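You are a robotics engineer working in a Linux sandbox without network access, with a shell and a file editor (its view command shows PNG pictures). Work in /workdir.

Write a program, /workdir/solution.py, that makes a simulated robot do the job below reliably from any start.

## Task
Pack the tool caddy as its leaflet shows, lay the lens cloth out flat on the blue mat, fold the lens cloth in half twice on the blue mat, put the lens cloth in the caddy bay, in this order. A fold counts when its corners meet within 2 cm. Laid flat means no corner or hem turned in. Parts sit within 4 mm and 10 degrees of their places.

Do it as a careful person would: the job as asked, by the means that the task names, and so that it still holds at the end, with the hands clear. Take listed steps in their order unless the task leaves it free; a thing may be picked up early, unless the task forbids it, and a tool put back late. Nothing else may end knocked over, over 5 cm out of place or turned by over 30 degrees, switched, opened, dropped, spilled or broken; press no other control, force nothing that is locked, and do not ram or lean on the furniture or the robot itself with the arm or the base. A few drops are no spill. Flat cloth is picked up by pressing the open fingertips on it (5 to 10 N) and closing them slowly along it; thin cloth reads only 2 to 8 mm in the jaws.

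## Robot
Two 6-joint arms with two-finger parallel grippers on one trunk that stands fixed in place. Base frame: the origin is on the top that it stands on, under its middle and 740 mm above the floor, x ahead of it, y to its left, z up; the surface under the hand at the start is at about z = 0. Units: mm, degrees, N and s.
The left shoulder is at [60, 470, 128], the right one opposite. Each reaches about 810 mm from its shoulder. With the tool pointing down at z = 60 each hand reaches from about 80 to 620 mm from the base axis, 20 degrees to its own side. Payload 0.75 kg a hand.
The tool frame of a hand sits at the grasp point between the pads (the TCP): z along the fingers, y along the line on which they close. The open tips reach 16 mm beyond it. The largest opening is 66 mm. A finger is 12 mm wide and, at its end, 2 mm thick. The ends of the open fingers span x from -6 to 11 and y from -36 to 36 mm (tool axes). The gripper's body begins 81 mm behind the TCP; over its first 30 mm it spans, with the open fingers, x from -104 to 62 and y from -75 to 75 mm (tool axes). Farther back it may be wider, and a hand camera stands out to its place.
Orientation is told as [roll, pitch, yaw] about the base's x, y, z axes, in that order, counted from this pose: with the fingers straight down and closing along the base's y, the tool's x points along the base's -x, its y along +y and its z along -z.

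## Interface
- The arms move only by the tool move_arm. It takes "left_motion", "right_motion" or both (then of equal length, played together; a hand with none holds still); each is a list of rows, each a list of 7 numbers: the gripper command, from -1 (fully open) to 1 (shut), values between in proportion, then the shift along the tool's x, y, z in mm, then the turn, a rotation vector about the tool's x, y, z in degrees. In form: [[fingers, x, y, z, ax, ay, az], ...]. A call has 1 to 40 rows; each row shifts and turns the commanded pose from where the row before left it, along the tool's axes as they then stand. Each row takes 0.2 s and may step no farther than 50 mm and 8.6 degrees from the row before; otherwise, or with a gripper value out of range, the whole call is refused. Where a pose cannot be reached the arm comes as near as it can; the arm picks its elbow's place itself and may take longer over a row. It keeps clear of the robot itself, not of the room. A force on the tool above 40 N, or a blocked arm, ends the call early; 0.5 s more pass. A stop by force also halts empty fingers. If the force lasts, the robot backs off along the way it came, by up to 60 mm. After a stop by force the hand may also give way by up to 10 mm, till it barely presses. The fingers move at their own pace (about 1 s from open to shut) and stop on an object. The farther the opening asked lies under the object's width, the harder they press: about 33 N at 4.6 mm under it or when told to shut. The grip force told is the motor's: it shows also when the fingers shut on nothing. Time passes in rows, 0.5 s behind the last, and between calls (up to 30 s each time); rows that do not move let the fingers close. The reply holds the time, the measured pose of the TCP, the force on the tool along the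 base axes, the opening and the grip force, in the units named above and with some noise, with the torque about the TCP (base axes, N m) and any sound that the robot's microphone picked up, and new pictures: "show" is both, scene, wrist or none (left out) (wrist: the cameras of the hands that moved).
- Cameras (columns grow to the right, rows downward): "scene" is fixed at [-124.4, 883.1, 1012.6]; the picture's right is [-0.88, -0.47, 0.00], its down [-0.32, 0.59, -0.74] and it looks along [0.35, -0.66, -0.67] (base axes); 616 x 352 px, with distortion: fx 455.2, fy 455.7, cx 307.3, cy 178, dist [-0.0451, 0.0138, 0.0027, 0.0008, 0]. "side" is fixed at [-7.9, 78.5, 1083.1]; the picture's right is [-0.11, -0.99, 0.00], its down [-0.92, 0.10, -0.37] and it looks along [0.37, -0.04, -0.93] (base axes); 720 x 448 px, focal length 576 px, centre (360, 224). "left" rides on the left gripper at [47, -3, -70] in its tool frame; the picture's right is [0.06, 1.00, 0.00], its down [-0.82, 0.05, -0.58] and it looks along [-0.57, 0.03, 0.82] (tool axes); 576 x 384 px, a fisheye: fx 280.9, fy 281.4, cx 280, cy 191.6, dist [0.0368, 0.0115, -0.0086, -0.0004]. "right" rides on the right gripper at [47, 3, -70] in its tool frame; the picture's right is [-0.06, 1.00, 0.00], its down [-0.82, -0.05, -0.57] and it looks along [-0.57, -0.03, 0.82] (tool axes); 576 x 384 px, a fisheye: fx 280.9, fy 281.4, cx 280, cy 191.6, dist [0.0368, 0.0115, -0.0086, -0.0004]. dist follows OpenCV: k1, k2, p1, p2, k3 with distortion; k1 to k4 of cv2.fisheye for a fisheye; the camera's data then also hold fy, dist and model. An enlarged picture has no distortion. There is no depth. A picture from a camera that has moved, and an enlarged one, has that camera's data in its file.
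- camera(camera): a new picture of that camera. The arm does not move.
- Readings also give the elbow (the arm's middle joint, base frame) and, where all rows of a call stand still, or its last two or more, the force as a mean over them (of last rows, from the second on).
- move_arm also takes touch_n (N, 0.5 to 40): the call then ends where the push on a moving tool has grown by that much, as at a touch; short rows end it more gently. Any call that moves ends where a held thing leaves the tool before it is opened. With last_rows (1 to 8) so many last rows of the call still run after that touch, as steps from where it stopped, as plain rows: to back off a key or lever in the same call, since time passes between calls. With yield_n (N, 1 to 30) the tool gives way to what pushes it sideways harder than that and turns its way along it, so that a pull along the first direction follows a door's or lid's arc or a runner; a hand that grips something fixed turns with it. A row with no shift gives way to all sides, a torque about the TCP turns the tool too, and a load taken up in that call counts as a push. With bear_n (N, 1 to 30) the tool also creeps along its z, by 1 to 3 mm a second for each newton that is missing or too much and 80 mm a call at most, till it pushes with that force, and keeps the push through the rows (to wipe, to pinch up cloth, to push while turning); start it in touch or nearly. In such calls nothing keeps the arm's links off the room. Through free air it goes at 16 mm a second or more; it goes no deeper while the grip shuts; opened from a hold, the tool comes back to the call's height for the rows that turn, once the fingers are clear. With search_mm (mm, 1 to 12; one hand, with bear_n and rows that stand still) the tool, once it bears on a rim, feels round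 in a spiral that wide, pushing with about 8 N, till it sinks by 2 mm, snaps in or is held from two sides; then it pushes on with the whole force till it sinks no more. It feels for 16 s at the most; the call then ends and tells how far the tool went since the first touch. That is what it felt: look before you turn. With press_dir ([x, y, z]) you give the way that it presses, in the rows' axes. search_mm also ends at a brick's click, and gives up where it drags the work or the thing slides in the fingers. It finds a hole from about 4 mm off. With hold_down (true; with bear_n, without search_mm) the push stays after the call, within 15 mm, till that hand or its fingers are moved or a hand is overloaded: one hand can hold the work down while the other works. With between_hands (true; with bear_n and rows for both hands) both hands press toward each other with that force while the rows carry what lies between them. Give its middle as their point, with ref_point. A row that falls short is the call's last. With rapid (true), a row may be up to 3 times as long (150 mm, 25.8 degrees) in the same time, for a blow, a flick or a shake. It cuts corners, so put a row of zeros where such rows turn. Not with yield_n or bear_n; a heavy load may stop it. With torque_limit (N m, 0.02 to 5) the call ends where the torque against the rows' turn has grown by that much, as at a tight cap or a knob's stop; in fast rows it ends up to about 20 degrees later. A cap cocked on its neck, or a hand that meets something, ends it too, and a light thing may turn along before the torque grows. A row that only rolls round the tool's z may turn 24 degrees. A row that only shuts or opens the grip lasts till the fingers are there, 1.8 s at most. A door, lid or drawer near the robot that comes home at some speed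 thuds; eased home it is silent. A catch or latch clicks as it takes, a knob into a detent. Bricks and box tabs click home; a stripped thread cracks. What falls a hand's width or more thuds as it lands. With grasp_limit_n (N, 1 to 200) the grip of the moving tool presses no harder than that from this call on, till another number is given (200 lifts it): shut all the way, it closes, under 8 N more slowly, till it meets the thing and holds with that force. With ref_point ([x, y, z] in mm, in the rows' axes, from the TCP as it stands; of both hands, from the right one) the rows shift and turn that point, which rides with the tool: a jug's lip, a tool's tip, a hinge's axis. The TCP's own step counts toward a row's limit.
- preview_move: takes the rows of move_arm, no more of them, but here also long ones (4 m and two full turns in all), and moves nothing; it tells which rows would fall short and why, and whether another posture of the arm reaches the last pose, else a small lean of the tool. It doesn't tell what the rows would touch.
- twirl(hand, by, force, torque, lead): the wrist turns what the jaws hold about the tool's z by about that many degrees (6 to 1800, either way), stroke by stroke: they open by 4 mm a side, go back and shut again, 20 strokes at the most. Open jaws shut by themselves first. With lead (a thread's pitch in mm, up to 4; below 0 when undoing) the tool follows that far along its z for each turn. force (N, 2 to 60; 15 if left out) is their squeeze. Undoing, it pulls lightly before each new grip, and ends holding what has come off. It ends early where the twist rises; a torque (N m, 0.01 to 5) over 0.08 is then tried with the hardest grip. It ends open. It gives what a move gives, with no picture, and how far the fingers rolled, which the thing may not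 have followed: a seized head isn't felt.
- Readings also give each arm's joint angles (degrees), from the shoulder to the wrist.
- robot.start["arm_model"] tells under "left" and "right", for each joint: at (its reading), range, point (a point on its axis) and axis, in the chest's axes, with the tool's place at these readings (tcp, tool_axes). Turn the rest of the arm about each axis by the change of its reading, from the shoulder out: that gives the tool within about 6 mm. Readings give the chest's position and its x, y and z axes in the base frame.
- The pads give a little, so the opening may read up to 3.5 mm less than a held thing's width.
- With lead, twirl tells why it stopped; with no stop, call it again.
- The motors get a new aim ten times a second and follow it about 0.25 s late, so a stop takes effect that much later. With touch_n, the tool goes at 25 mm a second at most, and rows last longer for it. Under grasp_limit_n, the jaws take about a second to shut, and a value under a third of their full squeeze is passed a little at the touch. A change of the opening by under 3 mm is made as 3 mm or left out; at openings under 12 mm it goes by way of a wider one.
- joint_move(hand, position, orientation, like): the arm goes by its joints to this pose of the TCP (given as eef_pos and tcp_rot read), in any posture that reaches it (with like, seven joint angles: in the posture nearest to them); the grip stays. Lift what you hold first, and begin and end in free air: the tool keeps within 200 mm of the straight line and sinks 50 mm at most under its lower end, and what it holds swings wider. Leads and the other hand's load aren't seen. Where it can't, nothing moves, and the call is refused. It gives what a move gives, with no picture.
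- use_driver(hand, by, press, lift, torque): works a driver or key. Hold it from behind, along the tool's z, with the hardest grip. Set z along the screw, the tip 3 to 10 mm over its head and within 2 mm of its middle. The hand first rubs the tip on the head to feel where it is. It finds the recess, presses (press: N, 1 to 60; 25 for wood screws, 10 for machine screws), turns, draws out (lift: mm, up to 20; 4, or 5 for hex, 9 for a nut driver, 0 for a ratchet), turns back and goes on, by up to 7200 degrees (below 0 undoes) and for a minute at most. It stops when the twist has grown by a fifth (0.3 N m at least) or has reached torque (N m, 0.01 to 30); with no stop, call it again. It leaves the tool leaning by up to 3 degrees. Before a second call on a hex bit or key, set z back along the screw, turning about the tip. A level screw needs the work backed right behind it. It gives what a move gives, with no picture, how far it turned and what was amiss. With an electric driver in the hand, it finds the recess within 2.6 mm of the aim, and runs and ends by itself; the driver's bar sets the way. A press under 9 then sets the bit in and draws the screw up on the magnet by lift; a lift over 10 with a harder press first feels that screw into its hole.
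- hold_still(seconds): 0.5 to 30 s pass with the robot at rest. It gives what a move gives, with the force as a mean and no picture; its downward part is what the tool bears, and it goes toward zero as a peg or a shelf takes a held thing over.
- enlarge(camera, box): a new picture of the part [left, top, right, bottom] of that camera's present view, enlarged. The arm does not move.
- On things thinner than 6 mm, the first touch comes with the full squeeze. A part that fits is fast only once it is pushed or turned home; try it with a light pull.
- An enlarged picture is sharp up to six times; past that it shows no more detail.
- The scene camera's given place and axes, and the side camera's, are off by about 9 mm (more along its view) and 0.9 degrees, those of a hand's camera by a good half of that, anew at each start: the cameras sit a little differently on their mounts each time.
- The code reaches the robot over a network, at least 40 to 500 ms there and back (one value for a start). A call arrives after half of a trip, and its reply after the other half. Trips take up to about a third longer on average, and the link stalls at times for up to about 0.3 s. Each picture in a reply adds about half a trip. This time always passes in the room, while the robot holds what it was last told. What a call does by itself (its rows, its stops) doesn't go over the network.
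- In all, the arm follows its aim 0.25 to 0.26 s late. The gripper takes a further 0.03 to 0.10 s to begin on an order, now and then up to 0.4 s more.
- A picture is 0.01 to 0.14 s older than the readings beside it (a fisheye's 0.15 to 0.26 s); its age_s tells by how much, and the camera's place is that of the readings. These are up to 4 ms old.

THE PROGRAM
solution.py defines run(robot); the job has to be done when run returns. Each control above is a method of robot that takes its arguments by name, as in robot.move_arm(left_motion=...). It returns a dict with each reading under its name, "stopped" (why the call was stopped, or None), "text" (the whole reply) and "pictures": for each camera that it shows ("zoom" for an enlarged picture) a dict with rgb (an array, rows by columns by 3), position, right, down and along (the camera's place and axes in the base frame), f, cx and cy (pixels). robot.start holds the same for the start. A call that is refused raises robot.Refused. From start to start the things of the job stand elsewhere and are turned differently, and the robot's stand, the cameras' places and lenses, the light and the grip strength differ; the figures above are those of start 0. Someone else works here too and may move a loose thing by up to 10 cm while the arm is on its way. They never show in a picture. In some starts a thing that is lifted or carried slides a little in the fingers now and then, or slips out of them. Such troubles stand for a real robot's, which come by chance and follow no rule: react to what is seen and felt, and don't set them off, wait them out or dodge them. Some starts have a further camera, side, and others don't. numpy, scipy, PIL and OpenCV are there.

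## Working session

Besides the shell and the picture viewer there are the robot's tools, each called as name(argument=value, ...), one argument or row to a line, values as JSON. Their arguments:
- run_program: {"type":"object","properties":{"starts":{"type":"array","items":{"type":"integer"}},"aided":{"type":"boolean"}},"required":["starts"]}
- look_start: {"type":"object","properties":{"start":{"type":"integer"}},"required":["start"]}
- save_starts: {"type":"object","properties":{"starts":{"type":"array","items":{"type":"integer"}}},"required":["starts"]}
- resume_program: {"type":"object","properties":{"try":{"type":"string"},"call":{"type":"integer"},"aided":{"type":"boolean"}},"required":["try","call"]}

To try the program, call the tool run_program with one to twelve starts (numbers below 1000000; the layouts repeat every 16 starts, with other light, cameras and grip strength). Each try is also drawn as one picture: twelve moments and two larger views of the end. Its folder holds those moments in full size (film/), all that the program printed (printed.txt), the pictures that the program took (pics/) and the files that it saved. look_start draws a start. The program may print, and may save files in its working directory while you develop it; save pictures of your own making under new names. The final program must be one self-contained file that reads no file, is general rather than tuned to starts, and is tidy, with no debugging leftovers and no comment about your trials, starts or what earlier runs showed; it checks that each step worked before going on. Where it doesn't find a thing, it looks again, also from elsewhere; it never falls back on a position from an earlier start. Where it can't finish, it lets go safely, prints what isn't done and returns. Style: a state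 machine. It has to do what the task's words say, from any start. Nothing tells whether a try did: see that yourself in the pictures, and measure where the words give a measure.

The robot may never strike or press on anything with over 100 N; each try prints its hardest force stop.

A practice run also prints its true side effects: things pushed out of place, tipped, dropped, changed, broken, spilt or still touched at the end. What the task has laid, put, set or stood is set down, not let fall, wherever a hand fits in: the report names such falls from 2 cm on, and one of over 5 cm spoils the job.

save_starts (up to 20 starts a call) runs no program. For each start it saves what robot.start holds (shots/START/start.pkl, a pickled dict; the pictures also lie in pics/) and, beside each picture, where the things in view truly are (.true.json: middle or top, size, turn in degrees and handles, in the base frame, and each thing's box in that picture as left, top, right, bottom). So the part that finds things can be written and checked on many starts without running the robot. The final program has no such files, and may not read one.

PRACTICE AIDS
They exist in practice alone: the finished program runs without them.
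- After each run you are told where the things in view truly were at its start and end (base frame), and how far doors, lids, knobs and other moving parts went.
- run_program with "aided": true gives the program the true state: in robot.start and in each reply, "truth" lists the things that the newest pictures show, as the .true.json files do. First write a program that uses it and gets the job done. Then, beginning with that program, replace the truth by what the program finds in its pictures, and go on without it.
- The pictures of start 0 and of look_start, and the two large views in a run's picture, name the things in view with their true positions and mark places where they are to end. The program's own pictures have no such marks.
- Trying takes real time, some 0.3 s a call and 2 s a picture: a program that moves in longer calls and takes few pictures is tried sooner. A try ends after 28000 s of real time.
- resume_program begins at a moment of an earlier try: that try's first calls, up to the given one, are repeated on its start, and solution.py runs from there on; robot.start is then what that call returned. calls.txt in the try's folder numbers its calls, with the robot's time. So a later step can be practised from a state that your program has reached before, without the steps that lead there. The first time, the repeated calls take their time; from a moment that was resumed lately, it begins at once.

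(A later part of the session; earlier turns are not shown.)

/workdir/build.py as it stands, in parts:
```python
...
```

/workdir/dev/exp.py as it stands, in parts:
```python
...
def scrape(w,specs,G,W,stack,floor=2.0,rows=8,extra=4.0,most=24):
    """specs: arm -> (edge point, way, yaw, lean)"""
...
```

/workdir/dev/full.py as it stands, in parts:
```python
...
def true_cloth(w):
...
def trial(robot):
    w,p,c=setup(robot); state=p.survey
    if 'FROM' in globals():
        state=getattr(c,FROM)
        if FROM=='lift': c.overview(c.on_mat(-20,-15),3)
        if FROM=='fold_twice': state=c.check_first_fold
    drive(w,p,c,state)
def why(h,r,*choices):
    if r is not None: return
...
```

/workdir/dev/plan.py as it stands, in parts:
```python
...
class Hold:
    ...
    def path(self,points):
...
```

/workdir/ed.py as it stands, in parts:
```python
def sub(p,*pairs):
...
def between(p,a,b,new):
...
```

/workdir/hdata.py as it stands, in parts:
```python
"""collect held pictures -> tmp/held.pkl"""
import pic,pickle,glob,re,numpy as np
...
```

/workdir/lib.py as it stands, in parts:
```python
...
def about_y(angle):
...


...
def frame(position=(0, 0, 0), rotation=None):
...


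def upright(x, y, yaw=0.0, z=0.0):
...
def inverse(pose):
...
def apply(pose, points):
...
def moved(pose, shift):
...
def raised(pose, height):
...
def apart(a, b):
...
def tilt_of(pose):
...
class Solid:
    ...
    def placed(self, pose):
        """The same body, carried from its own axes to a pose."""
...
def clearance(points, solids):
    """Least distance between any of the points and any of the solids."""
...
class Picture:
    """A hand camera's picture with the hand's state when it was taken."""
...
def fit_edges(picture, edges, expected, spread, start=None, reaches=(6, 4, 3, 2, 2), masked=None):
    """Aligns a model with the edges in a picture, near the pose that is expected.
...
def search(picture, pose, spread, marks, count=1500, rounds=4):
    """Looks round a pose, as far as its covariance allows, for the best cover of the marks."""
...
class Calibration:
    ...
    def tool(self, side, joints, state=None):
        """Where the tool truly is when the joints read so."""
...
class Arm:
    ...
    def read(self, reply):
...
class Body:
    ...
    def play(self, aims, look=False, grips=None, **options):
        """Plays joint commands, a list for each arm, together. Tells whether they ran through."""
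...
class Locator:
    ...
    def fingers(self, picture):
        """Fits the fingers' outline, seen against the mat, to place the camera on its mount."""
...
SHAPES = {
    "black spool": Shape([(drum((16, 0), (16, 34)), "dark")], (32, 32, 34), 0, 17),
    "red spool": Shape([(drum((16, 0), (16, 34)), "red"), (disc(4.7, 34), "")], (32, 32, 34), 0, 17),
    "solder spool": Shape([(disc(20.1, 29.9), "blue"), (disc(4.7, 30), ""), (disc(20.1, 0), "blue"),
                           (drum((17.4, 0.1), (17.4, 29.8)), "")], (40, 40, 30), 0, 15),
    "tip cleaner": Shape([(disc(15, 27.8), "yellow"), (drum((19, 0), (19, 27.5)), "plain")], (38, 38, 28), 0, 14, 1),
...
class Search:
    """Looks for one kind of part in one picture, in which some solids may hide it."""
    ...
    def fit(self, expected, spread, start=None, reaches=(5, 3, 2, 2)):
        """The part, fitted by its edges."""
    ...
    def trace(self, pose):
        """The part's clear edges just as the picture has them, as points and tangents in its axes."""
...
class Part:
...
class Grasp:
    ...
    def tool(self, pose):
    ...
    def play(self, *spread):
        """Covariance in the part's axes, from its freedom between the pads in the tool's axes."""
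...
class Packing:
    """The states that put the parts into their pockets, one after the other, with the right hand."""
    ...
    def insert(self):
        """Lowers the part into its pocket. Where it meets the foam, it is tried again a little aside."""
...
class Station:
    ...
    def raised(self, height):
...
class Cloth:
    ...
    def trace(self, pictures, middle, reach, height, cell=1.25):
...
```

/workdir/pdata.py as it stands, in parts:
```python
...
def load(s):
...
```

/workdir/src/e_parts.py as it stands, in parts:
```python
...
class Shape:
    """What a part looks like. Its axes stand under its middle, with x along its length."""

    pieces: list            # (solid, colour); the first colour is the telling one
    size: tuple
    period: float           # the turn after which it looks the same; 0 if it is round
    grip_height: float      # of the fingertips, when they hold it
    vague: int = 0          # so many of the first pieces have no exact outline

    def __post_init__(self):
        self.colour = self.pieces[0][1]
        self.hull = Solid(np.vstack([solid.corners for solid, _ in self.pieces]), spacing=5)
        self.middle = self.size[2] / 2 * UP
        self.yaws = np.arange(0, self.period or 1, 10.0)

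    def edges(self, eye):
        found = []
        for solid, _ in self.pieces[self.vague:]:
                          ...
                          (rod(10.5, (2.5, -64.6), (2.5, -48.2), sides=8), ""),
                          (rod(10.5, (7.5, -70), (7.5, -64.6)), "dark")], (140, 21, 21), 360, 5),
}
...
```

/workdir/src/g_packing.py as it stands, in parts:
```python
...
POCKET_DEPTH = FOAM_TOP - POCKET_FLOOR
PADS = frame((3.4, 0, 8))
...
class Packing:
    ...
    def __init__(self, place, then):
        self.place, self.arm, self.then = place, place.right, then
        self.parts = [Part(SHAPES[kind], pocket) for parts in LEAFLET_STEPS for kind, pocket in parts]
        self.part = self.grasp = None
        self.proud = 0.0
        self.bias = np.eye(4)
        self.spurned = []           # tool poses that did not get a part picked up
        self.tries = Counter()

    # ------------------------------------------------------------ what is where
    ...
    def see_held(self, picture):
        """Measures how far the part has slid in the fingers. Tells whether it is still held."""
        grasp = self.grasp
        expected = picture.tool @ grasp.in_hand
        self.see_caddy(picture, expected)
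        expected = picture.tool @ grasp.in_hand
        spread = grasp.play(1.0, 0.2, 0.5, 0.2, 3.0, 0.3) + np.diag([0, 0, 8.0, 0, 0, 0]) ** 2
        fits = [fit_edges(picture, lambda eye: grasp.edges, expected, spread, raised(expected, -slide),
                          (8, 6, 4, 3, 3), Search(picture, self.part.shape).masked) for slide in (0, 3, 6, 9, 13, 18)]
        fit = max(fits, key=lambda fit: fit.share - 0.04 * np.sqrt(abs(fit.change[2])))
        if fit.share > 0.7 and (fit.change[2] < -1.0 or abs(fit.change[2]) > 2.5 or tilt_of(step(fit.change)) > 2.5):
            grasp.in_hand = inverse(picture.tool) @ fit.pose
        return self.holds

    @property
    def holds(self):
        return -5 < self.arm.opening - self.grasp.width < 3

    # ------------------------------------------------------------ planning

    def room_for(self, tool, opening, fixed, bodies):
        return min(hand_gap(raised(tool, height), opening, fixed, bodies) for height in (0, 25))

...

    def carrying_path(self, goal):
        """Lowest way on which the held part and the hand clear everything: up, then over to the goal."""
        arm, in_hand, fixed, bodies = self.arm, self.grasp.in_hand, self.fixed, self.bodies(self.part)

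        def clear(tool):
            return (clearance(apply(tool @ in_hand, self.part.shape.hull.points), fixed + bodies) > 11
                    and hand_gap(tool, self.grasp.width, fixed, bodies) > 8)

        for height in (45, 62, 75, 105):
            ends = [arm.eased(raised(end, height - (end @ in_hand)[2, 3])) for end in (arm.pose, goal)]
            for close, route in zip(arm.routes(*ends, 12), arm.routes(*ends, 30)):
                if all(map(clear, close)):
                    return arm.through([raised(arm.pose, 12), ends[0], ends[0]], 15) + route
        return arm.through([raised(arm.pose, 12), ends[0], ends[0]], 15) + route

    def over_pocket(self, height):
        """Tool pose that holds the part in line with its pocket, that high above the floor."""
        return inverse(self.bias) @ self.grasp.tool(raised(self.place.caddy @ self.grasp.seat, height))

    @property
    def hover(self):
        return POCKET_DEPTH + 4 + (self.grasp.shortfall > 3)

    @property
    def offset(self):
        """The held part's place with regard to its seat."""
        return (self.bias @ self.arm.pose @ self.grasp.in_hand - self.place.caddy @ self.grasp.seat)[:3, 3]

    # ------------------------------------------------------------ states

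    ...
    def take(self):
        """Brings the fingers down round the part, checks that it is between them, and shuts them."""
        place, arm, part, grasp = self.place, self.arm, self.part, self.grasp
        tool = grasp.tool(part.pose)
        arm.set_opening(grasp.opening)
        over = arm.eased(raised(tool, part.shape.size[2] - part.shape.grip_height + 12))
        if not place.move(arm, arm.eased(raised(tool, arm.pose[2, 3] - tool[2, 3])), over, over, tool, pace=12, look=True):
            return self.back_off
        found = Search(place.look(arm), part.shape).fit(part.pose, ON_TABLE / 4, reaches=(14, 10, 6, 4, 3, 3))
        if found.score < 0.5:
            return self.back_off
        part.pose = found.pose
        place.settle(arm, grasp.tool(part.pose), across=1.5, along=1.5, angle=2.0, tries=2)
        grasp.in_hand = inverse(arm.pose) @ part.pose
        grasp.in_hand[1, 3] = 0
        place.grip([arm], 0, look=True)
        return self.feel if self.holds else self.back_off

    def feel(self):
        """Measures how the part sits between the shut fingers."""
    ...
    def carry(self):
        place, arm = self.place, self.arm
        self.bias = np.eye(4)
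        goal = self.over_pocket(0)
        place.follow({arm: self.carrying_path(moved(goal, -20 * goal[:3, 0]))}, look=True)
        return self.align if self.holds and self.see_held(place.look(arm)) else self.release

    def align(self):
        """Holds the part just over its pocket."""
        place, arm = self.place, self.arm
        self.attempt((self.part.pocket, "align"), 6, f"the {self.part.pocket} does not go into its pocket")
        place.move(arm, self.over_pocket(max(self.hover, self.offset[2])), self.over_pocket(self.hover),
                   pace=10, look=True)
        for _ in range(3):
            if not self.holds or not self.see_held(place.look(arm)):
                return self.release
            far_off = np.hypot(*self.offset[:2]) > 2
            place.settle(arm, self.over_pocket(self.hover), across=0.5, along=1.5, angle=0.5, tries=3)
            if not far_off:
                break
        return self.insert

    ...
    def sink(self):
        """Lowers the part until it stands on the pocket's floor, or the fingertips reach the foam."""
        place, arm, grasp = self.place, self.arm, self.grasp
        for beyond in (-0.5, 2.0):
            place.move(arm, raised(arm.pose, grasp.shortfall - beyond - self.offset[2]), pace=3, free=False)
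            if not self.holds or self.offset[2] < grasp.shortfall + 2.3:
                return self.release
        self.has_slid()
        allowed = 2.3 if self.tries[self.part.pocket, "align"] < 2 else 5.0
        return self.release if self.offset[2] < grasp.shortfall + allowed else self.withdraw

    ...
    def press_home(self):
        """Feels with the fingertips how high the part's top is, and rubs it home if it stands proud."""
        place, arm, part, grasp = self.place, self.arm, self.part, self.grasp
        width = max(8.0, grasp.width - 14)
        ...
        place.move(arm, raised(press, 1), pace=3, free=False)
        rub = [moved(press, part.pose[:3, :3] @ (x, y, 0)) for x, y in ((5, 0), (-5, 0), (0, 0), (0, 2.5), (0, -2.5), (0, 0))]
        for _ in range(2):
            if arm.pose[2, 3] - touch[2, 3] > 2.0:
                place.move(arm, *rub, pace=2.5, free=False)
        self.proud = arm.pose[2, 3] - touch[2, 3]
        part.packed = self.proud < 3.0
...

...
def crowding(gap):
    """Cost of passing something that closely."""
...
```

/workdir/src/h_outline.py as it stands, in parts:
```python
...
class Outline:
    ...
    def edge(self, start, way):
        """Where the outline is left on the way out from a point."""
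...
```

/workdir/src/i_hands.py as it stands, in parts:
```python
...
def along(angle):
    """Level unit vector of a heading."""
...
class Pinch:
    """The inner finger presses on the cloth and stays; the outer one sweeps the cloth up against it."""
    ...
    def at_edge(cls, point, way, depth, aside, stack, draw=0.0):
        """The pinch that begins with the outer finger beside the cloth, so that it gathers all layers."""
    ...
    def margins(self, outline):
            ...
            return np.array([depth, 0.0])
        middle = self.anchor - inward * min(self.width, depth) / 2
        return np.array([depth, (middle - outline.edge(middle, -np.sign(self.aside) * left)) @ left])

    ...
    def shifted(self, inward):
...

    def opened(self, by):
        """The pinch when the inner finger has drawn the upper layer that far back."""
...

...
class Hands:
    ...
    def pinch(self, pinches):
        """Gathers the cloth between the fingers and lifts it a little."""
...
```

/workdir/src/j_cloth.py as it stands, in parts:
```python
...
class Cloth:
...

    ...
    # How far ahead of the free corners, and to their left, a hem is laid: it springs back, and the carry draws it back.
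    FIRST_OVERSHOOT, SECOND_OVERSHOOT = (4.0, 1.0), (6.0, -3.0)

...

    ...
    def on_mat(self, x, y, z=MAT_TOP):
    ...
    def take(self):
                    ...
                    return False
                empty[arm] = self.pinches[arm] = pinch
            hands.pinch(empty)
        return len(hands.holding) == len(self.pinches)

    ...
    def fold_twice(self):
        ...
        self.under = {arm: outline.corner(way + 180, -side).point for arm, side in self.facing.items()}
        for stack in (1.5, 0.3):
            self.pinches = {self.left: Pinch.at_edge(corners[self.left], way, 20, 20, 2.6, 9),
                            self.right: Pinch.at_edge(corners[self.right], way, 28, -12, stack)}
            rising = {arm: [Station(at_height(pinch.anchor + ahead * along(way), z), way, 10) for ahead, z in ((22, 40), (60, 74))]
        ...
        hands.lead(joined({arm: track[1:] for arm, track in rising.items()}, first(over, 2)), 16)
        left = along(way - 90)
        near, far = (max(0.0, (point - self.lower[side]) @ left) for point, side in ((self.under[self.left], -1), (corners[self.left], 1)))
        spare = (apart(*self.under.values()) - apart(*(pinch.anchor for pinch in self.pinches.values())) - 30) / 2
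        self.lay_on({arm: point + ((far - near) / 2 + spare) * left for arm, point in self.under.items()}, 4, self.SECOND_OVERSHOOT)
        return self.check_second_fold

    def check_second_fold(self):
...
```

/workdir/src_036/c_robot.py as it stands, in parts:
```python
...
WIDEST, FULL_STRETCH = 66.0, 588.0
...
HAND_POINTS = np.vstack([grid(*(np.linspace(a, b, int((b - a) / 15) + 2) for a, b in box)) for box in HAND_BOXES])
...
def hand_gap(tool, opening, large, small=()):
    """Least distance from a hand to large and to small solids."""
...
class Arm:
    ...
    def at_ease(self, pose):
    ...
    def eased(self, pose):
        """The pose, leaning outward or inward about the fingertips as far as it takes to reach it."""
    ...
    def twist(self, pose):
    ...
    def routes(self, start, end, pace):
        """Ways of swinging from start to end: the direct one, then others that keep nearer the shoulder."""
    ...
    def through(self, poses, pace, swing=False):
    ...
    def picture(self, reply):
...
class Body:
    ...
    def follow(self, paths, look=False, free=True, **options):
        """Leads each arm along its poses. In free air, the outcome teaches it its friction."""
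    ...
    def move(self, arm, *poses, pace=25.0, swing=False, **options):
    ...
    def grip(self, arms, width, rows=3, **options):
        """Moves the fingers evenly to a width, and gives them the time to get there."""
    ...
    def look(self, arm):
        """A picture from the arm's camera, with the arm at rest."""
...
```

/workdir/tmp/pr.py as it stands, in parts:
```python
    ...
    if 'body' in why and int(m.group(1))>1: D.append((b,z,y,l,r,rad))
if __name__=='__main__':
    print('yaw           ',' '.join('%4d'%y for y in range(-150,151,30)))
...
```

```bash
cd /workdir && ls runs/044_start63/pics | tail -20 | tr '\n' ' '; python3 - <<'E'
import cv2,glob,numpy as np
fs=sorted(glob.glob('/workdir/runs/044_start63/pics/*.png'))
r=[f for f in fs if 'right' in f][-7:-4]; s=[f for f in fs if 'scene' in f][-7:-5]
ims=[cv2.resize(cv2.imread(f),(576,384)) for f in r[:2]+s[-1:]]
cv2.imwrite('/workdir/tmp/a.png',np.hstack(ims)); print(r,s)
E
```

```text
100_right.json 100_right.png 100_scene.json 100_scene.png 101_right.json 101_right.png 101_scene.json 101_scene.png 102_right.json 102_right.png 102_scene.json 102_scene.png 103_right.json 103_right.png 103_scene.json 103_scene.png 104_right.json 104_right.png 104_scene.json 104_scene.png ['/workdir/runs/044_start63/pics/097_right.png', '/workdir/runs/044_start63/pics/099_right.png', '/workdir/runs/044_start63/pics/100_right.png'] ['/workdir/runs/044_start63/pics/099_scene.png']
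```

View /workdir/tmp/a.png

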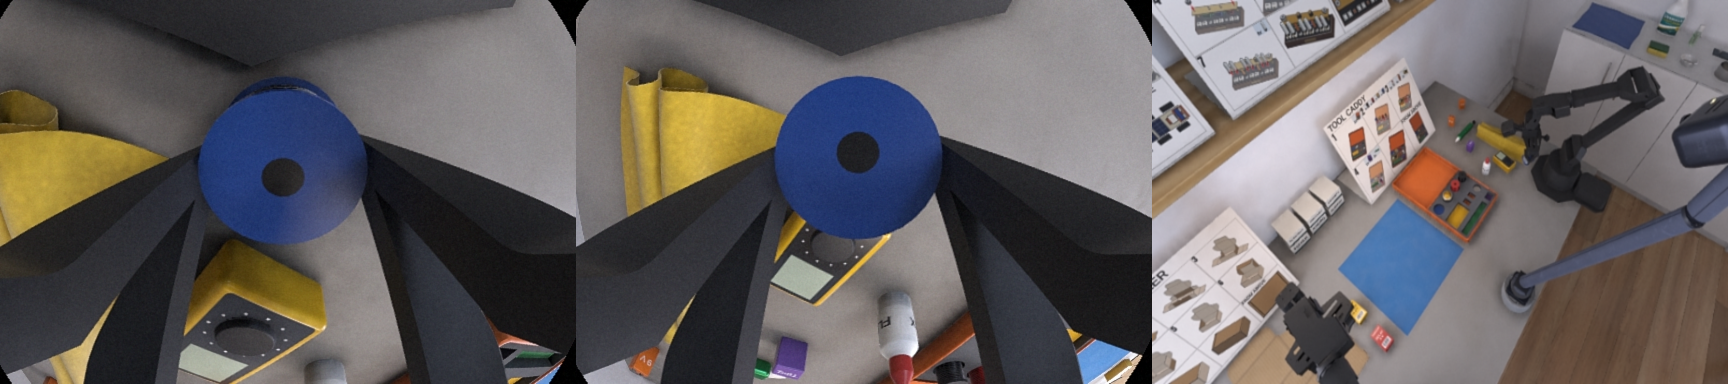

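```bash
cd /workdir && cat > hev.py <<'E'
"""offline: in-hand tracking on tmp/held.pkl -> tmp/hp.pkl (reference edges); helpers"""
import pickle,pic,sys,numpy as np
from lib import *
np.set_printoptions(suppress=True,precision=1,linewidth=200)
D=pickle.load(open('tmp/held.pkl','rb'))
def shape_of(o): return SHAPES[o['pocket'].replace('right ','').replace('left ','')]
def P(data,opening,s):
    d=dict(data); pic.rgb(d); return Picture(d,'right',None,opening,s['tool'],s['camera'])
def reference(o):
    s=o['seq'][0]; p=P(o['data'],o['opening'],s); sh=shape_of(o); g=Grasp(s['in_hand'].copy(),0); S=Search(p,sh)
    g.in_hand=max((S.fit(raised(p.tool@g.in_hand,up),g.play(1.5,.8,1.0,.6,1.0,1.2),reaches=(12,8,6,4,3,3)) for up in (0,3,7,12)),key=lambda f:f.score).pose
    g.in_hand=inverse(p.tool)@g.in_hand
    return g.in_hand,S.trace(p.tool@g.in_hand)
if __name__=='__main__':
    for o in D: o['ref']=reference(o)
    pickle.dump(D,open('tmp/held.pkl','wb'))
E
time python3 hev.py; cat > tmp/h1.py <<'E'
import sys; sys.path.insert(0,'.')
from hev import *
import collections
R=collections.defaultdict(list)
for o in D:
    g=Grasp(o['ref'][0],0,edges=o['ref'][1]); sh=shape_of(o)
    for s in o['seq'][:2]:
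        p=P(s['data'],s['opening'],s); e=p.tool@g.in_hand
        spread=g.play(1.0,.2,.5,.2,0.7,.3)+np.diag([0,0,8.0,0,0,0])**2
        fits=[fit_edges(p,lambda eye:g.edges,e,spread,raised(e,-sl),(8,6,4,3,3),Search(p,sh).masked) for sl in (0,3,6,9,13,18)]
        f=max(fits,key=lambda f:f.share-.04*np.sqrt(abs(f.change[2])))
        R[o['pocket'].replace('right ','').replace('left ','')].append((f.share,o['run'][2:].replace('_start','/')+':%d'%s['n'],f.change[2],s['truth']['tilt'] if s['truth'] else -1))
for k,v in R.items():
    v.sort(); print(k,'median %.2f'%v[len(v)//2][0],'|',' '.join('%.2f(%s z%.0f t%d)'%x for x in v[:5]))
E
python3 tmp/h1.py
```

```text
black spool median 0.90 | 0.76(7/44:33 z0 t1) 0.78(7/50:38 z2 t0) 0.80(7/45:34 z0 t1) 0.82(6/42:41 z0 t0) 0.82(7/49:38 z-2 t1)
red spool median 0.94 | 0.84(6/42:51 z1 t1) 0.87(6/42:50 z0 t1) 0.88(7/53:51 z0 t1) 0.88(9/62:49 z1 t0) 0.88(7/48:51 z-2 t1)
tip cleaner median 0.91 | 0.69(7/50:59 z0 t1) 0.74(7/54:65 z0 t0) 0.75(9/63:61 z0 t1) 0.79(6/37:72 z-0 t1) 0.80(7/47:64 z1 t0)
solder spool median 0.92 | 0.32(7/47:78 z-2 t40) 0.38(7/47:79 z-13 t40) 0.44(9/63:71 z-0 t35) 0.44(9/63:72 z0 t35) 0.83(7/50:71 z0 t0)
flux bottle median 0.94 | 0.79(7/51:86 z-0 t0) 0.80(9/58:89 z-0 t1) 0.84(9/66:99 z0 t1) 0.84(7/51:85 z-0 t0) 0.85(6/37:100 z-0 t1)
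battery median 0.92 | 0.37(9/60:107 z-10 t29) 0.53(9/60:106 z-17 t26) 0.72(7/51:110 z-1 t0) 0.75(7/50:93 z-0 t0) 0.77(6/42:110 z-2 t0)
multimeter median 0.92 | 0.85(9/67:193 z0 t-1) 0.86(6/40:137 z0 t-1) 0.87(6/36:137 z0 t-1) 0.87(6/37:175 z-0 t-1) 0.87(7/54:136 z-0 t-1)
tip pack median 0.94 | 0.76(6/32:193 z1 t0) 0.79(9/64:158 z1 t0) 0.80(6/42:153 z-3 t1) 0.80(6/42:154 z-5 t4) 0.80(9/62:129 z-3 t1)
solder pump median 0.92 | 0.72(7/54:164 z-0 t2) 0.76(6/32:207 z-16 t1) 0.78(7/54:165 z-0 t3) 0.79(9/66:172 z1 t1) 0.80(7/50:139 z0 t0)
real	0m32.167s
user	0m34.299s
sys	0m1.127s
```

```bash
cd /workdir && cat > tmp/h2.py <<'E'
import sys; sys.path.insert(0,'.')
import glob,re,pic
for d in sorted(glob.glob('runs/03[679]_start*')):
    say=open(d+'/say.txt').read(); m=re.search(r'^\[(\d+)\] sink solder pump off \[(.*?)\]',say,re.M)
    if not m: continue
    st,calls,notes=pic.load(d); n=int(m[1]); cy=[t for c in calls[:40] for t in c[2].get('truth',[]) if t['name']=='tool caddy'][0]['centre'][1]
    g=lambda k:[(t['centre'][0]-239,round(t['centre'][1]-cy-22.9),t['centre'][2]) for t in calls[k-1][2].get('truth',[]) if t['name']=='solder pump']
    p=re.search(r'press_home solder pump proud (\S+)',say)
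    print(d[-2:],re.sub(r'\s+',' ',m[2]).strip(),*['%d,%d,%d'%x for x in g(n)+g(n+3)],p and p[1],end=' | ')
E
python3 tmp/h2.py
```

```text
32 -0.7 -1.9 -0.7 -1,-3,25 -1,-3,24 None | 33 0.4 0.7 6.5 0,0,32 0,0,23 0.3 | 34 -0.1 0.2 4.6 -1,1,28 -1,1,23 0.0 | 35 0.4 -1.3 6. 0,-3,33 0,-2,24 1.3 | 36 -0.6 -0. 7.6 -1,-1,31 0,0,23 0.0 | 37 0.6 -0.2 7.3 0,-2,32 0,0,23 0.7 | 38 -0.4 -0.5 8.3 0,-1,31 0,1,23 0.5 | 39 0.4 -0.5 4.9 -1,0,31 -1,-1,23 0.3 | 40 0.7 0.3 7.3 0,-1,31 0,0,23 0.4 | 41 -0.3 -1.2 7.2 -1,-1,30 -1,-1,23 -0.3 | 42 1.1 -0.4 8.9 2,-1,34 1,1,23 1.3 | 43 1.1 0.2 5.2 0,-1,32 0,-1,23 0.1 | 46 0.7 0.7 1. 0,-1,28 0,-1,23 None | 48 -0.8 0.1 8.5 -1,1,32 -1,0,23 -0.1 | 49 1.1 1.8 3.5 0,1,30 0,0,23 0.1 | 50 0.4 0.3 9.3 0,1,32 0,2,26 1.0 | 51 0.5 -0.9 4.4 0,-2,31 1,-2,24 1.3 | 52 -0.6 -0.3 9.4 -1,-1,32 -1,-1,23 0.3 | 53 0.7 -1.2 4.2 0,-3,31 -1,-3,24 1.6 | 54 1.8 2. 9.5 1,1,34 1,0,42 0.6 | 55 0.5 -0.7 5. 0,-1,32 0,-1,24 1.2 | 56 0.2 -1. 7.2 0,-1,31 0,0,23 0.6 | 59 0.5 1.4 10.6 1,2,34 1,2,26 0.4 | 61 0.8 2.6 8.1 0,3,31 0,3,26 4.5 | 62 -0.1 -0.7 3.9 -1,-1,29 -1,-1,23 0.7 | 64 -0.4 -1.5 8.4 -1,-2,32 0,-2,24 0.5 | 65 0.8 -0. 5.1 0,-1,30 0,0,23 0.2 | 66 -0.2 0.4 9.8 -1,1,33 -1,0,23 0.5 | 67 0.1 -1.2 8.6 0,-2,32 0,-1,23 0.6 | 
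```

```bash
cd /workdir && cat > tmp/e1.py <<'E'
import sys; sys.path.insert(0,'.')
from ed import *
sub('src/e_parts.py',
('''    vague: int = 0          # so many of the first pieces have no exact outline
''','''    vague: int = 0          # so many of the first pieces have no exact outline
    taper: float = 0.0      # how far it is aimed toward its pointed end, as the blunt one catches on the foam
'''),
('(140, 21, 21), 360, 5),','(140, 21, 21), 360, 5, taper=0.7),'))
sub('src/g_packing.py',
('''        self.spurned = []           # tool poses that did not get a part picked up
''','''        self.spurned = []           # tool poses that did not get a part picked up
        self.cleared = []           # places on the table from which parts were taken
'''),
('''        """Measures how far the part has slid in the fingers. Tells whether it is still held."""''',
 '''        """Measures how far the part has slid in the fingers. Tells whether it is still held, and upright."""'''),
('''        spread = grasp.play(1.0, 0.2, 0.5, 0.2, 3.0, 0.3) + np.diag([0, 0, 8.0, 0, 0, 0]) ** 2''',
 '''        swing = 3.0 if self.part.shape.size[0] > WIDEST else 0.5
        spread = grasp.play(0.7, 0.2, 0.5, 0.2, swing, 0.3) + np.diag([0, 0, 8.0, 0, 0, 0]) ** 2'''),
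('''            grasp.in_hand = inverse(picture.tool) @ fit.pose
        return self.holds
''','''            grasp.in_hand = inverse(picture.tool) @ fit.pose
        return self.holds and fit.share > 0.6

    def see_swung(self, picture):
        """Finds a part that has turned between the pads."""
        grasp, search = self.grasp, Search(picture, self.part.shape)
        poses = [picture.tool @ PADS @ frame(rotation=about_y(angle)) @ frame((0, 0, slide)) @ inverse(PADS) @ grasp.in_hand
                 for angle in span(48, 12) for slide in (0, 5, 10, 15)]
        fits = [search.fit(pose, grasp.play(2.0, 0.3, 3.0, 0.3, 6.0, 0.5), reaches=(10, 6, 4, 3)) for pose in poses]
        grasp.in_hand = inverse(picture.tool) @ max(fits, key=lambda found: found.score).pose
'''),
('''        return self.align if self.holds and self.see_held(place.look(arm)) else self.release
''','''        return self.align if self.holds and self.see_held(place.look(arm)) else self.set_down

    def set_down(self):
        """Stands a part that has turned in the fingers on the table again, to take it anew."""
        place, arm, part, grasp = self.place, self.arm, self.part, self.grasp
        if not self.holds:
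            return self.release
        place.move(arm, arm.eased(raised(arm.pose, max(0.0, 50 - self.offset[2]))), pace=12, look=True)
        self.see_swung(place.look(arm))
        fixed, bodies, opening = self.fixed, self.bodies(part), grasp.width + 12

        def cost(pose):
            tool = grasp.tool(pose)
            if not arm.at_ease(tool) or abs(arm.twist(tool)) > 160 or apply(tool, HAND_POINTS)[:, 2].min() < 0:
                return np.inf
            gaps = self.room_for(tool, opening, fixed, bodies), clearance(part.shape.hull.placed(pose).points, fixed + bodies)
            return crowding(min(gaps) / 3) + abs(apart(pose[:3, 3], arm.shoulder) - 380) / 50 + abs(arm.twist(tool)) / 60

        pose = min((upright(*spot, yaw) for spot in self.cleared for yaw in range(0, 360, 30)), key=cost)
        tool = grasp.tool(pose)
        place.follow({arm: self.carrying_path(tool)})
        place.move(arm, raised(tool, 8), raised(tool, -1), pace=6, free=False)
        place.grip([arm], opening)
        place.move(arm, arm.eased(raised(tool, 80)), pace=12)
        part.pose = pose
        return self.choose
'''),
('''            if not self.holds or not self.see_held(place.look(arm)):
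                return self.release
''','''            if not self.holds or not self.see_held(place.look(arm)):
                return self.set_down
'''),
('''        place.grip([arm], 0, look=True)
        return self.feel if self.holds else self.back_off
''','''        place.grip([arm], 0, look=True)
        self.cleared.append(part.pose[:2, 3])
        return self.feel if self.holds else self.back_off
'''),
('''        return inverse(self.bias) @ self.grasp.tool(raised(self.place.caddy @ self.grasp.seat, height))
''','''        return inverse(self.bias) @ self.grasp.tool(raised(self.aim, height))

    @property
    def aim(self):
        """Where the part is meant to come down."""
        ahead = self.part.shape.taper * min(4, 1 + 2 * self.tries[self.part.pocket, "regrip"])
        return self.place.caddy @ self.grasp.seat @ frame((ahead, 0, 0))
'''),
('''        """The held part's place with regard to its seat."""
        return (self.bias @ self.arm.pose @ self.grasp.in_hand - self.place.caddy @ self.grasp.seat)[:3, 3]''',
'''        """The held part's place with regard to its aim."""
        return (self.bias @ self.arm.pose @ self.grasp.in_hand - self.aim)[:3, 3]'''),
('''        for beyond in (-0.5, 2.0):
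            place.move(arm, raised(arm.pose, grasp.shortfall - beyond - self.offset[2]), pace=3, free=False)
''','''        unguided = self.aim[:3, 0] * bool(self.part.shape.taper)
        for beyond in (-0.5, 2.0):
            shift = (grasp.shortfall - beyond - self.offset[2]) * UP - (self.offset @ unguided) * unguided
            place.move(arm, moved(arm.pose, shift), pace=3, free=False)
'''),
('''        rub = [moved(press, part.pose[:3, :3] @ (x, y, 0)) for x, y in ((5, 0), (-5, 0), (0, 0), (0, 2.5), (0, -2.5), (0, 0))]
        for _ in range(2):
            if arm.pose[2, 3] - touch[2, 3] > 2.0:
                place.move(arm, *rub, pace=2.5, free=False)
''','''        for x, y in ((5, 0), (9, 0), (0, 0), (-5, 0), (0, 2.5), (0, -2.5), (5, 0), (0, 0)):
            if arm.pose[2, 3] - touch[2, 3] > 2.0:
                place.move(arm, moved(press, part.pose[:3, :3] @ (x, y, 0)), pace=2.5, free=False)
'''),
('''        place, arm, grasp = self.place, self.arm, self.grasp
        tool = self.over_pocket(max(grasp.shortfall, min(self.proud, POCKET_DEPTH)))
''','''        place, arm, grasp = self.place, self.arm, self.grasp
        tool = self.over_pocket(max(grasp.shortfall, min(self.proud, POCKET_DEPTH)))
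        self.tries[self.part.pocket, "regrip"] += 1
'''))
between('src/g_packing.py','    def carrying_path(self, goal):','    def over_pocket(','''    def carrying_path(self, goal):
        """A low way to above the goal that rises over whatever the hand or the part, even if it slid, might touch."""
        arm, in_hand, fixed, bodies = self.arm, self.grasp.in_hand, self.fixed, self.bodies(self.part)

        def clear(tool):
            points = apply(tool @ in_hand, self.part.shape.hull.points)
            return (clearance(points, fixed) > 13 and clearance(points - 8 * UP, bodies) > 13
                    and hand_gap(tool, self.grasp.width, fixed, bodies) > 10)

        def rises(route):
            return np.array([next((rise for rise in range(0, 70, 10) if clear(arm.eased(raised(tool, rise)))), 70)
                             for tool in route])

        ends = [raised(end, 45 - (end @ in_hand)[2, 3]) for end in (arm.pose, goal)]
        best = None
        for route in arm.routes(*ends, 26):
            route = ends[:1] + route
            needed = rises(route)
            if best is None or needed.max() < best[0].max() - 20:
                best = needed, route
            if best[0].max() < 50:
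                break
        needed, route = best
        steps_away = np.abs(np.subtract.outer(*[np.arange(len(route))] * 2))
        heights = (needed - 15 * np.maximum(0, steps_away - 1)).max(1)
        route = [arm.eased(raised(tool, height)) for tool, height in zip(route, heights)]
        return arm.through([raised(arm.pose, 12), route[0], route[0]], 15) + route[1:]

''')
E
cat ed.py; python3 tmp/e1.py; grep -n "^def apart" -A3 src/*.py; grep -n "^def clearance" -A12 src/*.py; grep -n "def line" -A22 src/c_robot.py; cat dryp.py | head -40
```

```text
def sub(p,*pairs):
    s=open(p).read()
    for a,b in pairs:
        assert s.count(a)==1,(p,a,s.count(a)); s=s.replace(a,b)
    open(p,'w').write(s)
def between(p,a,b,new):
    s=open(p).read(); i=s.index(a); j=s.index(b,i) if b else len(s)
    open(p,'w').write(s[:i]+new+s[j:])
src/a_geometry.py:98:def apart(a, b):
src/a_geometry.py-99-    return np.linalg.norm(np.subtract(a, b))
src/a_geometry.py-100-
src/a_geometry.py-101-
src/a_geometry.py:203:def clearance(points, solids):
src/a_geometry.py-204-    """Least distance between any of the points and any of the solids."""
src/a_geometry.py-205-    return min((solid.distance(points).min() for solid in solids), default=np.inf)
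src/a_geometry.py-206-
src/a_geometry.py-207-
src/a_geometry.py-208-def hidden_by(solids, eye, points, margin=1.0):
src/a_geometry.py-209-    """Which of the points lie behind any of the solids."""
src/a_geometry.py-210-    return np.any([np.zeros(len(points), bool)] + [solid.hides(eye, points, margin) for solid in solids], axis=0)
307:    def line(self, start, end, pace, swing=False, count=None):
308-        """Poses from start to end, pace apart: straight, or swinging round the shoulder."""
309-        a, b = self._polar(start), self._polar(end)
310-        length = max(np.linalg.norm(end[:3, 3] - start[:3, 3]), swing * abs(b[0] - a[0]) * 5)
311-        turning = np.linalg.norm(b[3:] - a[3:]) + abs(b[0] - a[0]) * swing
312-        poses = []
313-        for share in np.linspace(0, 1, (count or int(max(length / pace, turning / 7)) + 1) + 1)[1:]:
314-            c = a + share * (b - a)
315-            position = self.shoulder + about_z(c[0]) @ (c[1], 0, c[2])
316-            if not swing:
317-                position = start[:3, 3] + share * (end[:3, 3] - start[:3, 3])
318-            bearing = about_z(heading(position - self.shoulder))
319-            poses.append(frame(position, bearing @ turn(c[3:6]) @ POINTING_DOWN @ about_z(c[6])))
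320-        return poses
321-
322-    def routes(self, start, end, pace):
323-        """Ways of swinging from start to end: the direct one, then others that keep nearer the shoulder."""
324-        offsets = [(pose[:3, 3] - self.shoulder) * (1, 1, 0) for pose in (start, end)]
325-        for pull in (0, 70, 140, 220):
326-            most = max(250.0, max(map(np.linalg.norm, offsets)) - pull)
327-            inner = [self.eased(moved(pose, unit(offset) * min(0.0, most - np.linalg.norm(offset)))) if pull else pose
328-                     for pose, offset in zip((start, end), offsets)]
329-            corners = [start, *inner, end]
"""dry run of the packing with the truth in place of vision"""
from fake import *
import fake,os
from pdata import KIND
S.begin=lambda robot:room(fake.begin(robot)); S.Logged.save=lambda s:0
def room(w):
    w.backdrop=[s.placed(w.caddy) for s in (S.LEAFLET,S.WALL)]; w.right_edge=w.caddy[1,3]-470; return w
def observe(p,picture):
    if all(q.pose is None for q in p.parts):
        T=[t for t in p.place.robot.start['truth'] if t['name'] in lay.PARTS]
        for q in p.parts:
            kind=[k for k,v in S.SHAPES.items() if v is q.shape][0]
            t=[t for t in T if KIND.get(t['name'],t['name'])==kind or t['name']=='wire spool' and kind in('red spool','black spool')][0]; T.remove(t)
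            q.pose=upright(*t['centre'][:2],t['yaw']); q.score=.9
    return True
S.Packing.observe=observe; S.Packing.holds=True; S.Locator.caddy=lambda *a,**k:None
S.Search.seated=lambda *a:True; S.Cloth.find=lambda c:None
S.Search.fit=lambda s,e,*a,**k:S.Sighting(e,.9,1)
for s in map(int,sys.argv[1:]):
    print('=====',s); S.LOG['f']=open(f'tmp/dry{s}.txt','w'); S.run(Fake(s))
```

```bash
cd /workdir && python3 build.py dev/log.py dev/full.py >/dev/null && cat > tmp/h3.py <<'E'
import sys,time; sys.path.insert(0,'.')
from hev import *
for o in D:
    if (o['run'],o['pocket']) in (('037_start47','solder spool'),('039_start63','solder spool'),('039_start60','left battery'),('039_start62','flux bottle'),('039_start62','black spool'),('039_start62','tip cleaner')):
        for s in o['seq'][:2]:
            k=Packing.__new__(Packing); k.grasp=Grasp(o['ref'][0],0); k.part=Part(shape_of(o),''); p=P(s['data'],s['opening'],s); t0=time.time()
            k.see_swung(p); T=p.tool@k.grasp.in_hand
            print(o['run'],o['pocket'],'tilt %.0f'%tilt_of(T),apply(T,k.part.shape.middle),'true',s['truth']['tilt'],s['truth']['centre'],'%.1fs'%(time.time()-t0))
E
python3 tmp/h3.py
cat >> dryp.py <<'E'
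E
python3 - <<'E'
s=open('/workdir/dryp.py').read()
s=s.replace("for s in map(int","""def see_held(p,picture):
    if p.part.pocket in('solder spool','left battery') and p.tries[p.part.pocket]==1: return False
    return True
def see_swung(p,picture): p.grasp.in_hand=S.PADS@frame(rotation=about_y(35 if 'spool' in p.part.pocket else -26))@inverse(S.PADS)@p.grasp.in_hand
S.Packing.see_held=see_held; S.Packing.see_swung=see_swung
for s in map(int""")
open('/workdir/dryp.py','w').write(s)
E
time python3 dryp.py 9 15 2>&1 | tail; grep -h "carry\|set_down\|Error\|FAIL" tmp/dry15.txt | cut -c1-100 | head -20
```

```text
037_start47 solder spool tilt 39 [377.3 -44.7  75.6] true 40 [373.0, -47.0, 75.0] 0.4s
037_start47 solder spool tilt 39 [367.  -64.   41.2] true 40 [363.0, -66.0, 41.0] 0.4s
039_start60 left battery tilt 26 [ 298.8 -144.5   71.7] true 26 [295.0, -139.0, 71.0] 0.4s
039_start60 left battery tilt 32 [ 298.8 -159.8   48.8] true 29 [295.0, -154.0, 49.0] 0.4s
039_start62 black spool tilt 43 [ 366.  -216.3   70.6] true 0 [377.0, -206.0, 76.0] 0.2s
039_start62 black spool tilt 2 [ 362.2 -220.7   48.3] true 3 [362.0, -218.0, 45.0] 0.2s
039_start62 tip cleaner tilt 1 [ 377.  -106.1   77.1] true 1 [375.0, -104.0, 76.0] 0.2s
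039_start62 tip cleaner tilt 1 [ 364.5 -121.1   44.4] true 1 [362.0, -119.0, 44.0] 0.2s
039_start62 flux bottle tilt 0 [ 308.5 -207.6  101.4] true 1 [308.0, -205.0, 99.0] 0.4s
039_start62 flux bottle tilt 0 [ 294.6 -221.9   69.1] true 1 [294.0, -220.0, 66.0] 0.4s
039_start63 solder spool tilt 24 [370.2 -54.3  65.7] true 35 [373.0, -44.0, 75.0] 0.4s
039_start63 solder spool tilt 39 [368.  -60.7  43. ] true 35 [364.0, -63.0, 41.0] 0.4s
===== 9
{'solder spool': 2, 'left battery': 2} 336
===== 15
{'solder spool': 2, 'left battery': 2} 341
[5] carry black spool  t=16 cpu=0.0
[15] carry red spool  t=41 cpu=0.1
[25] carry tip cleaner  t=68 cpu=0.0
[35] carry solder spool  t=94 cpu=0.3
[40] set_down solder spool  t=109 cpu=0.3
[44] carry solder spool  t=122 cpu=0.1
[54] carry flux bottle  t=146 cpu=0.0
[64] carry right battery  t=175 cpu=0.1
[74] carry left battery  t=204 cpu=0.1
[79] set_down left battery  t=218 cpu=0.5
[83] carry left battery  t=230 cpu=0.1
[93] carry multimeter  t=260 cpu=0.6
[103] carry tip pack  t=287 cpu=0.2
[114] carry solder pump  t=322 cpu=0.7
real	0m17.817s
user	0m17.197s
sys	0m0.561s
```

```bash
cd /workdir && cat > tmp/e1.py <<'E'
import sys; sys.path.insert(0,'.')
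from ed import *
sub('src/g_packing.py',
('''        grasp.in_hand = inverse(picture.tool) @ max(fits, key=lambda found: found.score).pose
''','''        pivot = apply(inverse(grasp.in_hand), PADS[:3, 3])
        best = max(fits, key=lambda found: found.score - apart(apply(found.pose, pivot), apply(picture.tool, PADS[:3, 3])) / 120)
        grasp.in_hand = inverse(picture.tool) @ best.pose
'''),
('''        place.move(arm, raised(tool, 8), raised(tool, -1), pace=6, free=False)
''','''        place.move(arm, raised(tool, 14), pace=12)
        place.move(arm, raised(tool, -10), pace=4, free=False, touch_n=7)
'''))
E
python3 tmp/e1.py; python3 build.py dev/log.py dev/full.py >/dev/null; python3 tmp/h3.py | cut -c1-90; grep -n "def play" -A36 src/c_robot.py
```

```text
037_start47 solder spool tilt 39 [377.3 -44.7  75.6] true 40 [373.0, -47.0, 75.0] 0.5s
037_start47 solder spool tilt 39 [367.  -64.   41.2] true 40 [363.0, -66.0, 41.0] 0.4s
039_start60 left battery tilt 26 [ 298.8 -144.5   71.7] true 26 [295.0, -139.0, 71.0] 0.4s
039_start60 left battery tilt 32 [ 298.8 -159.8   48.8] true 29 [295.0, -154.0, 49.0] 0.4s
039_start62 black spool tilt 3 [ 378.5 -207.9   77.6] true 0 [377.0, -206.0, 76.0] 0.3s
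039_start62 black spool tilt 5 [ 362.8 -220.2   47.4] true 3 [362.0, -218.0, 45.0] 0.3s
039_start62 tip cleaner tilt 1 [ 377.  -106.1   77.1] true 1 [375.0, -104.0, 76.0] 0.3s
039_start62 tip cleaner tilt 1 [ 364.5 -121.1   44.4] true 1 [362.0, -119.0, 44.0] 0.3s
039_start62 flux bottle tilt 0 [ 308.5 -207.6  101.4] true 1 [308.0, -205.0, 99.0] 0.4s
039_start62 flux bottle tilt 0 [ 294.6 -221.9   69.1] true 1 [294.0, -220.0, 66.0] 0.4s
039_start63 solder spool tilt 38 [377.1 -42.4  76.3] true 35 [373.0, -44.0, 75.0] 0.4s
039_start63 solder spool tilt 39 [368.  -60.7  43. ] true 35 [364.0, -63.0, 41.0] 0.4s
373:    def play(self, aims, look=False, grips=None, **options):
374-        """Plays joint commands, a list for each arm, together. Tells whether they ran through."""
375-        rows = {arm: [] for arm in aims}
376-        last = {arm: arm.aim for arm in aims}
377-        for index in range(max(map(len, aims.values()))):
378-            goal = {arm: path[min(index, len(path) - 1)] for arm, path in aims.items()}
379-            for count in itertools.count(1):
380-                pieces = {arm: arm.rows(last[arm], goal[arm], count) for arm in aims}
381-                if all((np.linalg.norm(piece.reshape(-1, 2, 3), axis=2) < (45.0, 8.0)).all() for piece in pieces.values()):
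382-                    break
383-            for arm in aims:
384-                if grips and arm in grips:
385-                    arm.grip = float(grips[arm][min(index, len(grips[arm]) - 1)])
386-                rows[arm] += [[arm.grip] + row for row in pieces[arm].round(5).tolist()]
387-            last = goal
388-        total = len(next(iter(rows.values())))
389-        for first in range(0, total, 40):
390-            call = {arm.side + "_motion": rows[arm][first:first + 40] for arm in aims}
391-            if look and first + 40 >= total:
392-                call["show"] = "wrist"
393-            self.take(self.robot.move_arm(**call, **options))
394-            if self.reply["stopped"] or "out of reach" in self.reply["text"]:
395-                for arm in aims:
396-                    arm.lose_aim()
397-                return False
398-        for arm in aims:
399-            arm.aim = last[arm]
400-        return True
401-
402-    def take(self, reply):
403-        self.reply = reply
404-        self.left.read(reply)
405-        self.right.read(reply)
406-
407-    def follow(self, paths, look=False, free=True, **options):
408-        """Leads each arm along its poses. In free air, the outcome teaches it its friction."""
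409-        for arm in paths:
```

```bash
cd /workdir
cat > tmp/e1.py <<'E'
import sys; sys.path.insert(0,'.')
from ed import *
sub('src/i_hands.py',
('''        middle = self.anchor - inward * min(self.width, depth) / 2
''','''        middle = self.anchor - inward * min(self.width, depth) / 2 * (not self.draw)
'''),
('''    def opened(self, by):''','''    def on_mat(self, mat):
        """The pinch, shortened so that the outer finger does not begin beside the mat and catch on its edge."""
        outer = apply(inverse(mat), self.anchor - self.width * along(self.way))
        beyond = max(0.0, np.abs(outer[:2]).max() + 4 - MAT_HALF) * bool(self.stack)
        deeper = max(0.0, beyond - 8)
        return replace(self.shifted(deeper), width=self.width - beyond + deeper, depth=self.depth + deeper)

    def opened(self, by):'''))
sub('src/j_cloth.py',
('FIRST_OVERSHOOT, SECOND_OVERSHOOT = (4.0, 1.0), (6.0, -3.0)','FIRST_OVERSHOOT, SECOND_OVERSHOOT = (3.0, 7.0), (6.0, -3.0)'),
('''                empty[arm] = self.pinches[arm] = pinch
''','''                empty[arm] = self.pinches[arm] = pinch.on_mat(self.place.mat)
'''),
('''        for stack in (1.5, 0.3):
            self.pinches = {self.left: Pinch.at_edge(corners[self.left], way, 20, 20, 2.6, 9),
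''','''        left = along(way - 90)
        near, far = (np.clip((point - self.lower[side]) @ left, 0, 16)
                     for point, side in ((self.under[self.left], -1), (corners[self.left], 1)))
        for stack in (1.5, 0.3):
            self.pinches = {self.left: Pinch.at_edge(corners[self.left], way, 24, 17 + far, 2.4, 6),
'''),
('''        left = along(way - 90)
        near, far = (max(0.0, (point - self.lower[side]) @ left) for point, side in ((self.under[self.left], -1), (corners[self.left], 1)))
''',''))
sub('dev/full.py',("        if FROM=='fold_twice': state=c.check_first_fold\n","""        if FROM=='fold_twice':
            state=c.check_first_fold; w.look(w.left); C=true_cloth(w)[0]; c.lower={-1:C[0],1:C[1]}
"""))
E
python3 tmp/e1.py; sed -n '/def landing/,/return tracks/p' src/j_cloth.py | head -8; cat src/h_outline.py
```

```text
    def landing(self, pinches, corners, layers, overshoot):
        """Tracks that lay the pinched hem onto the free corners and let it go, and strokes that smooth its ends."""
        way = next(iter(pinches.values())).way
        way += wrap(heading(np.subtract(*corners.values())) + 90 - way, 180)
        width = np.linalg.norm(np.subtract(*(pinch.anchor for pinch in pinches.values())))
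        width += sum(abs(pinch.aside) for pinch in pinches.values())
        hem = upright(*np.mean(list(corners.values()), 0)[:2], way) @ upright(*overshoot)
        low, roll = 7 + 2 * layers, 3 * layers


# ---------------------------------------------------------------- seeing the cloth

CLOTH, LAYER = 240.0, 2.0


def fit_rectangle(points, pose, half, give=0.0, doubt=20.0):
    """Pose and half sizes of the rectangle, near a given one, whose sides meet most of the points.

    Its sizes may change by about give, and its turn by about doubt.
    """
    change = np.zeros(5)
    prior = np.diag(1 / np.array([50.0, 50.0, doubt, give + 1e-3, give + 1e-3]) ** 2)
    for scale in (16, 16, 10, 6, 4, 3, 2, 2):
        local = apply(inverse(pose @ upright(*change[:3])), points)[:, :2]
        excess = np.abs(local) - half - change[3:]
        across = np.eye(2)[excess.argmax(1)]
        normals, errors = across * np.sign(local), excess.max(1)
        slopes = np.c_[normals, np.radians(local[:, 0] * normals[:, 1] - local[:, 1] * normals[:, 0]), across]
        weights = 0.1 / (1 + (errors / np.where(errors > 0, 2 * scale, scale)) ** 2) ** 2
        change += np.linalg.solve(prior + slopes.T @ (slopes * weights[:, None]),
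                                  slopes.T @ (weights * errors) - prior @ change)
    return pose @ upright(*change[:3]), half + change[3:]


def best_rectangle(points, half, give, guesses):
    def misfit(fit):
        local = apply(inverse(fit[0]), points)[:, :2]
        return np.minimum(np.abs((np.abs(local) - fit[1]).max(1)), 8).mean()

    return min((fit_rectangle(points, guess, half, give) for guess in guesses), key=misfit)


def cloth_at(picture, points):
    return picture.shows(points) & (sample(picture.colours["yellow"], picture.project(points)) > 0.5)


@dataclass
class Corner:
    pose: np.ndarray        # where the two hems meet, with x along one of them
    side: int               # the other hem runs to the left of that (1) or to the right (-1)
    missing: float          # how far the cloth stays away from that place

    @property
    def point(self):
        return self.pose[:3, 3]

    def inward(self, along, across):
        return apply(self.pose, (along, across * self.side, 0))


class Outline:
    """What the cloth covers round a place, as seen from above in some pictures."""

    def __init__(self, pictures, middle, reach, height, solids=(), cell=1.25):
        self.low, self.cell, self.height = np.asarray(middle[:2]) - reach, cell, height
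        ticks = np.arange(0, 2 * reach, cell)
        points = level(self.low + grid(ticks, ticks), height)
        coarse = level(self.low + cell + grid(ticks[::3], ticks[::3]), height)
        cover = np.full(len(points), np.nan)
        for picture in pictures:
            eye = picture.camera[:3, 3]
            hidden = hidden_by(solids, eye, coarse, 4).reshape(len(ticks[::3]), -1)
            hidden = hidden.repeat(3, 0).repeat(3, 1)[:len(ticks), :len(ticks)].ravel()
            seen = picture.shows(points) & (unit(eye - points)[:, 2] > 0.4) & ~hidden
            cover = np.fmin(cover, np.where(seen, sample(picture.colours["yellow"], picture.project(points)), np.nan))
        cover = cover.reshape(len(ticks), -1)
        unseen = np.isnan(cover)
        nearest = ndimage.distance_transform_edt(unseen, return_distances=False, return_indices=True)
        mask = self._largest(cover[tuple(nearest)] > 0.5, ~unseen)
        self.area = mask.sum() * cell ** 2
        depths = ndimage.distance_transform_edt(mask) - ndimage.distance_transform_edt(~mask)
        self.depths = (depths * cell).astype(np.float32)
        rim = mask & ~ndimage.binary_erosion(mask)
        sure = ndimage.binary_erosion(~unseen, iterations=2)
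        self.points = points[(rim & sure).ravel()]
        self.in_view = len(self.points) / max(1, rim.sum())
        self.middle = points[mask.ravel()].mean(0) if mask.any() else points.mean(0)

    @staticmethod
    def _largest(mask, seen):
        """The patch of which most was seen, with the dark lines between its folds closed."""
        mask = cv2.morphologyEx(mask.astype(np.uint8), cv2.MORPH_CLOSE, np.ones((5, 5), np.uint8))
        labels, count = ndimage.label(mask)
        sizes = np.bincount(labels[seen], minlength=count + 2)[1:]
        return ndimage.binary_fill_holes(labels == sizes.argmax() + 1)

    def depth(self, points):
        """How far inside the outline points lie; below zero outside."""
        return sample(self.depths, ((np.asarray(points)[..., :2] - self.low) / self.cell)[..., ::-1])

    def edge(self, start, way):
        """Where the outline is left on the way out from a point."""
        line = start + np.arange(0, 300, 0.5)[:, None] * way
        return line[(self.depth(line) < 0).argmax()]

    def inside(self, point, depth):
        """The spot nearest to a point that lies so deep inside the outline."""
        spots = point + level(grid(span(50, 2), span(50, 2)), 0)
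        return spots[(np.linalg.norm(spots - point, axis=1) + 10 * np.maximum(depth - self.depth(spots), 0)).argmin()]

    def corner(self, way, side, near=None):
        """The corner from which the cloth spreads along the heading way and to one side of it."""
        points = self.points
        if near is not None:
            points = points[np.linalg.norm(points - near, axis=1) < 60]
        if len(points) < 20:
            return None
        tip = points[(points @ about_z(way + 45 * side)[:, 0]).argmin()]
        to_middle = upright(CLOTH / 2, side * CLOTH / 2)
        square, _ = best_rectangle(points[np.linalg.norm(points - tip, axis=1) < 50], np.full(2, CLOTH / 2), 0.0,
                                   [upright(*tip[:2], way + turned, self.height) @ to_middle for turned in (0, -25, 25)])
        pose = square @ inverse(to_middle)
        return Corner(pose, side, max(0.0, -float(self.depth(pose[:3, 3]))))

    def rectangle(self, half, give=0.0):
        """Pose and half sizes of the rectangle that fits best."""
        return best_rectangle(self.points, np.array(half), give,
                              [upright(*self.middle[:2], yaw, self.height) for yaw in span(45, 15)])
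```

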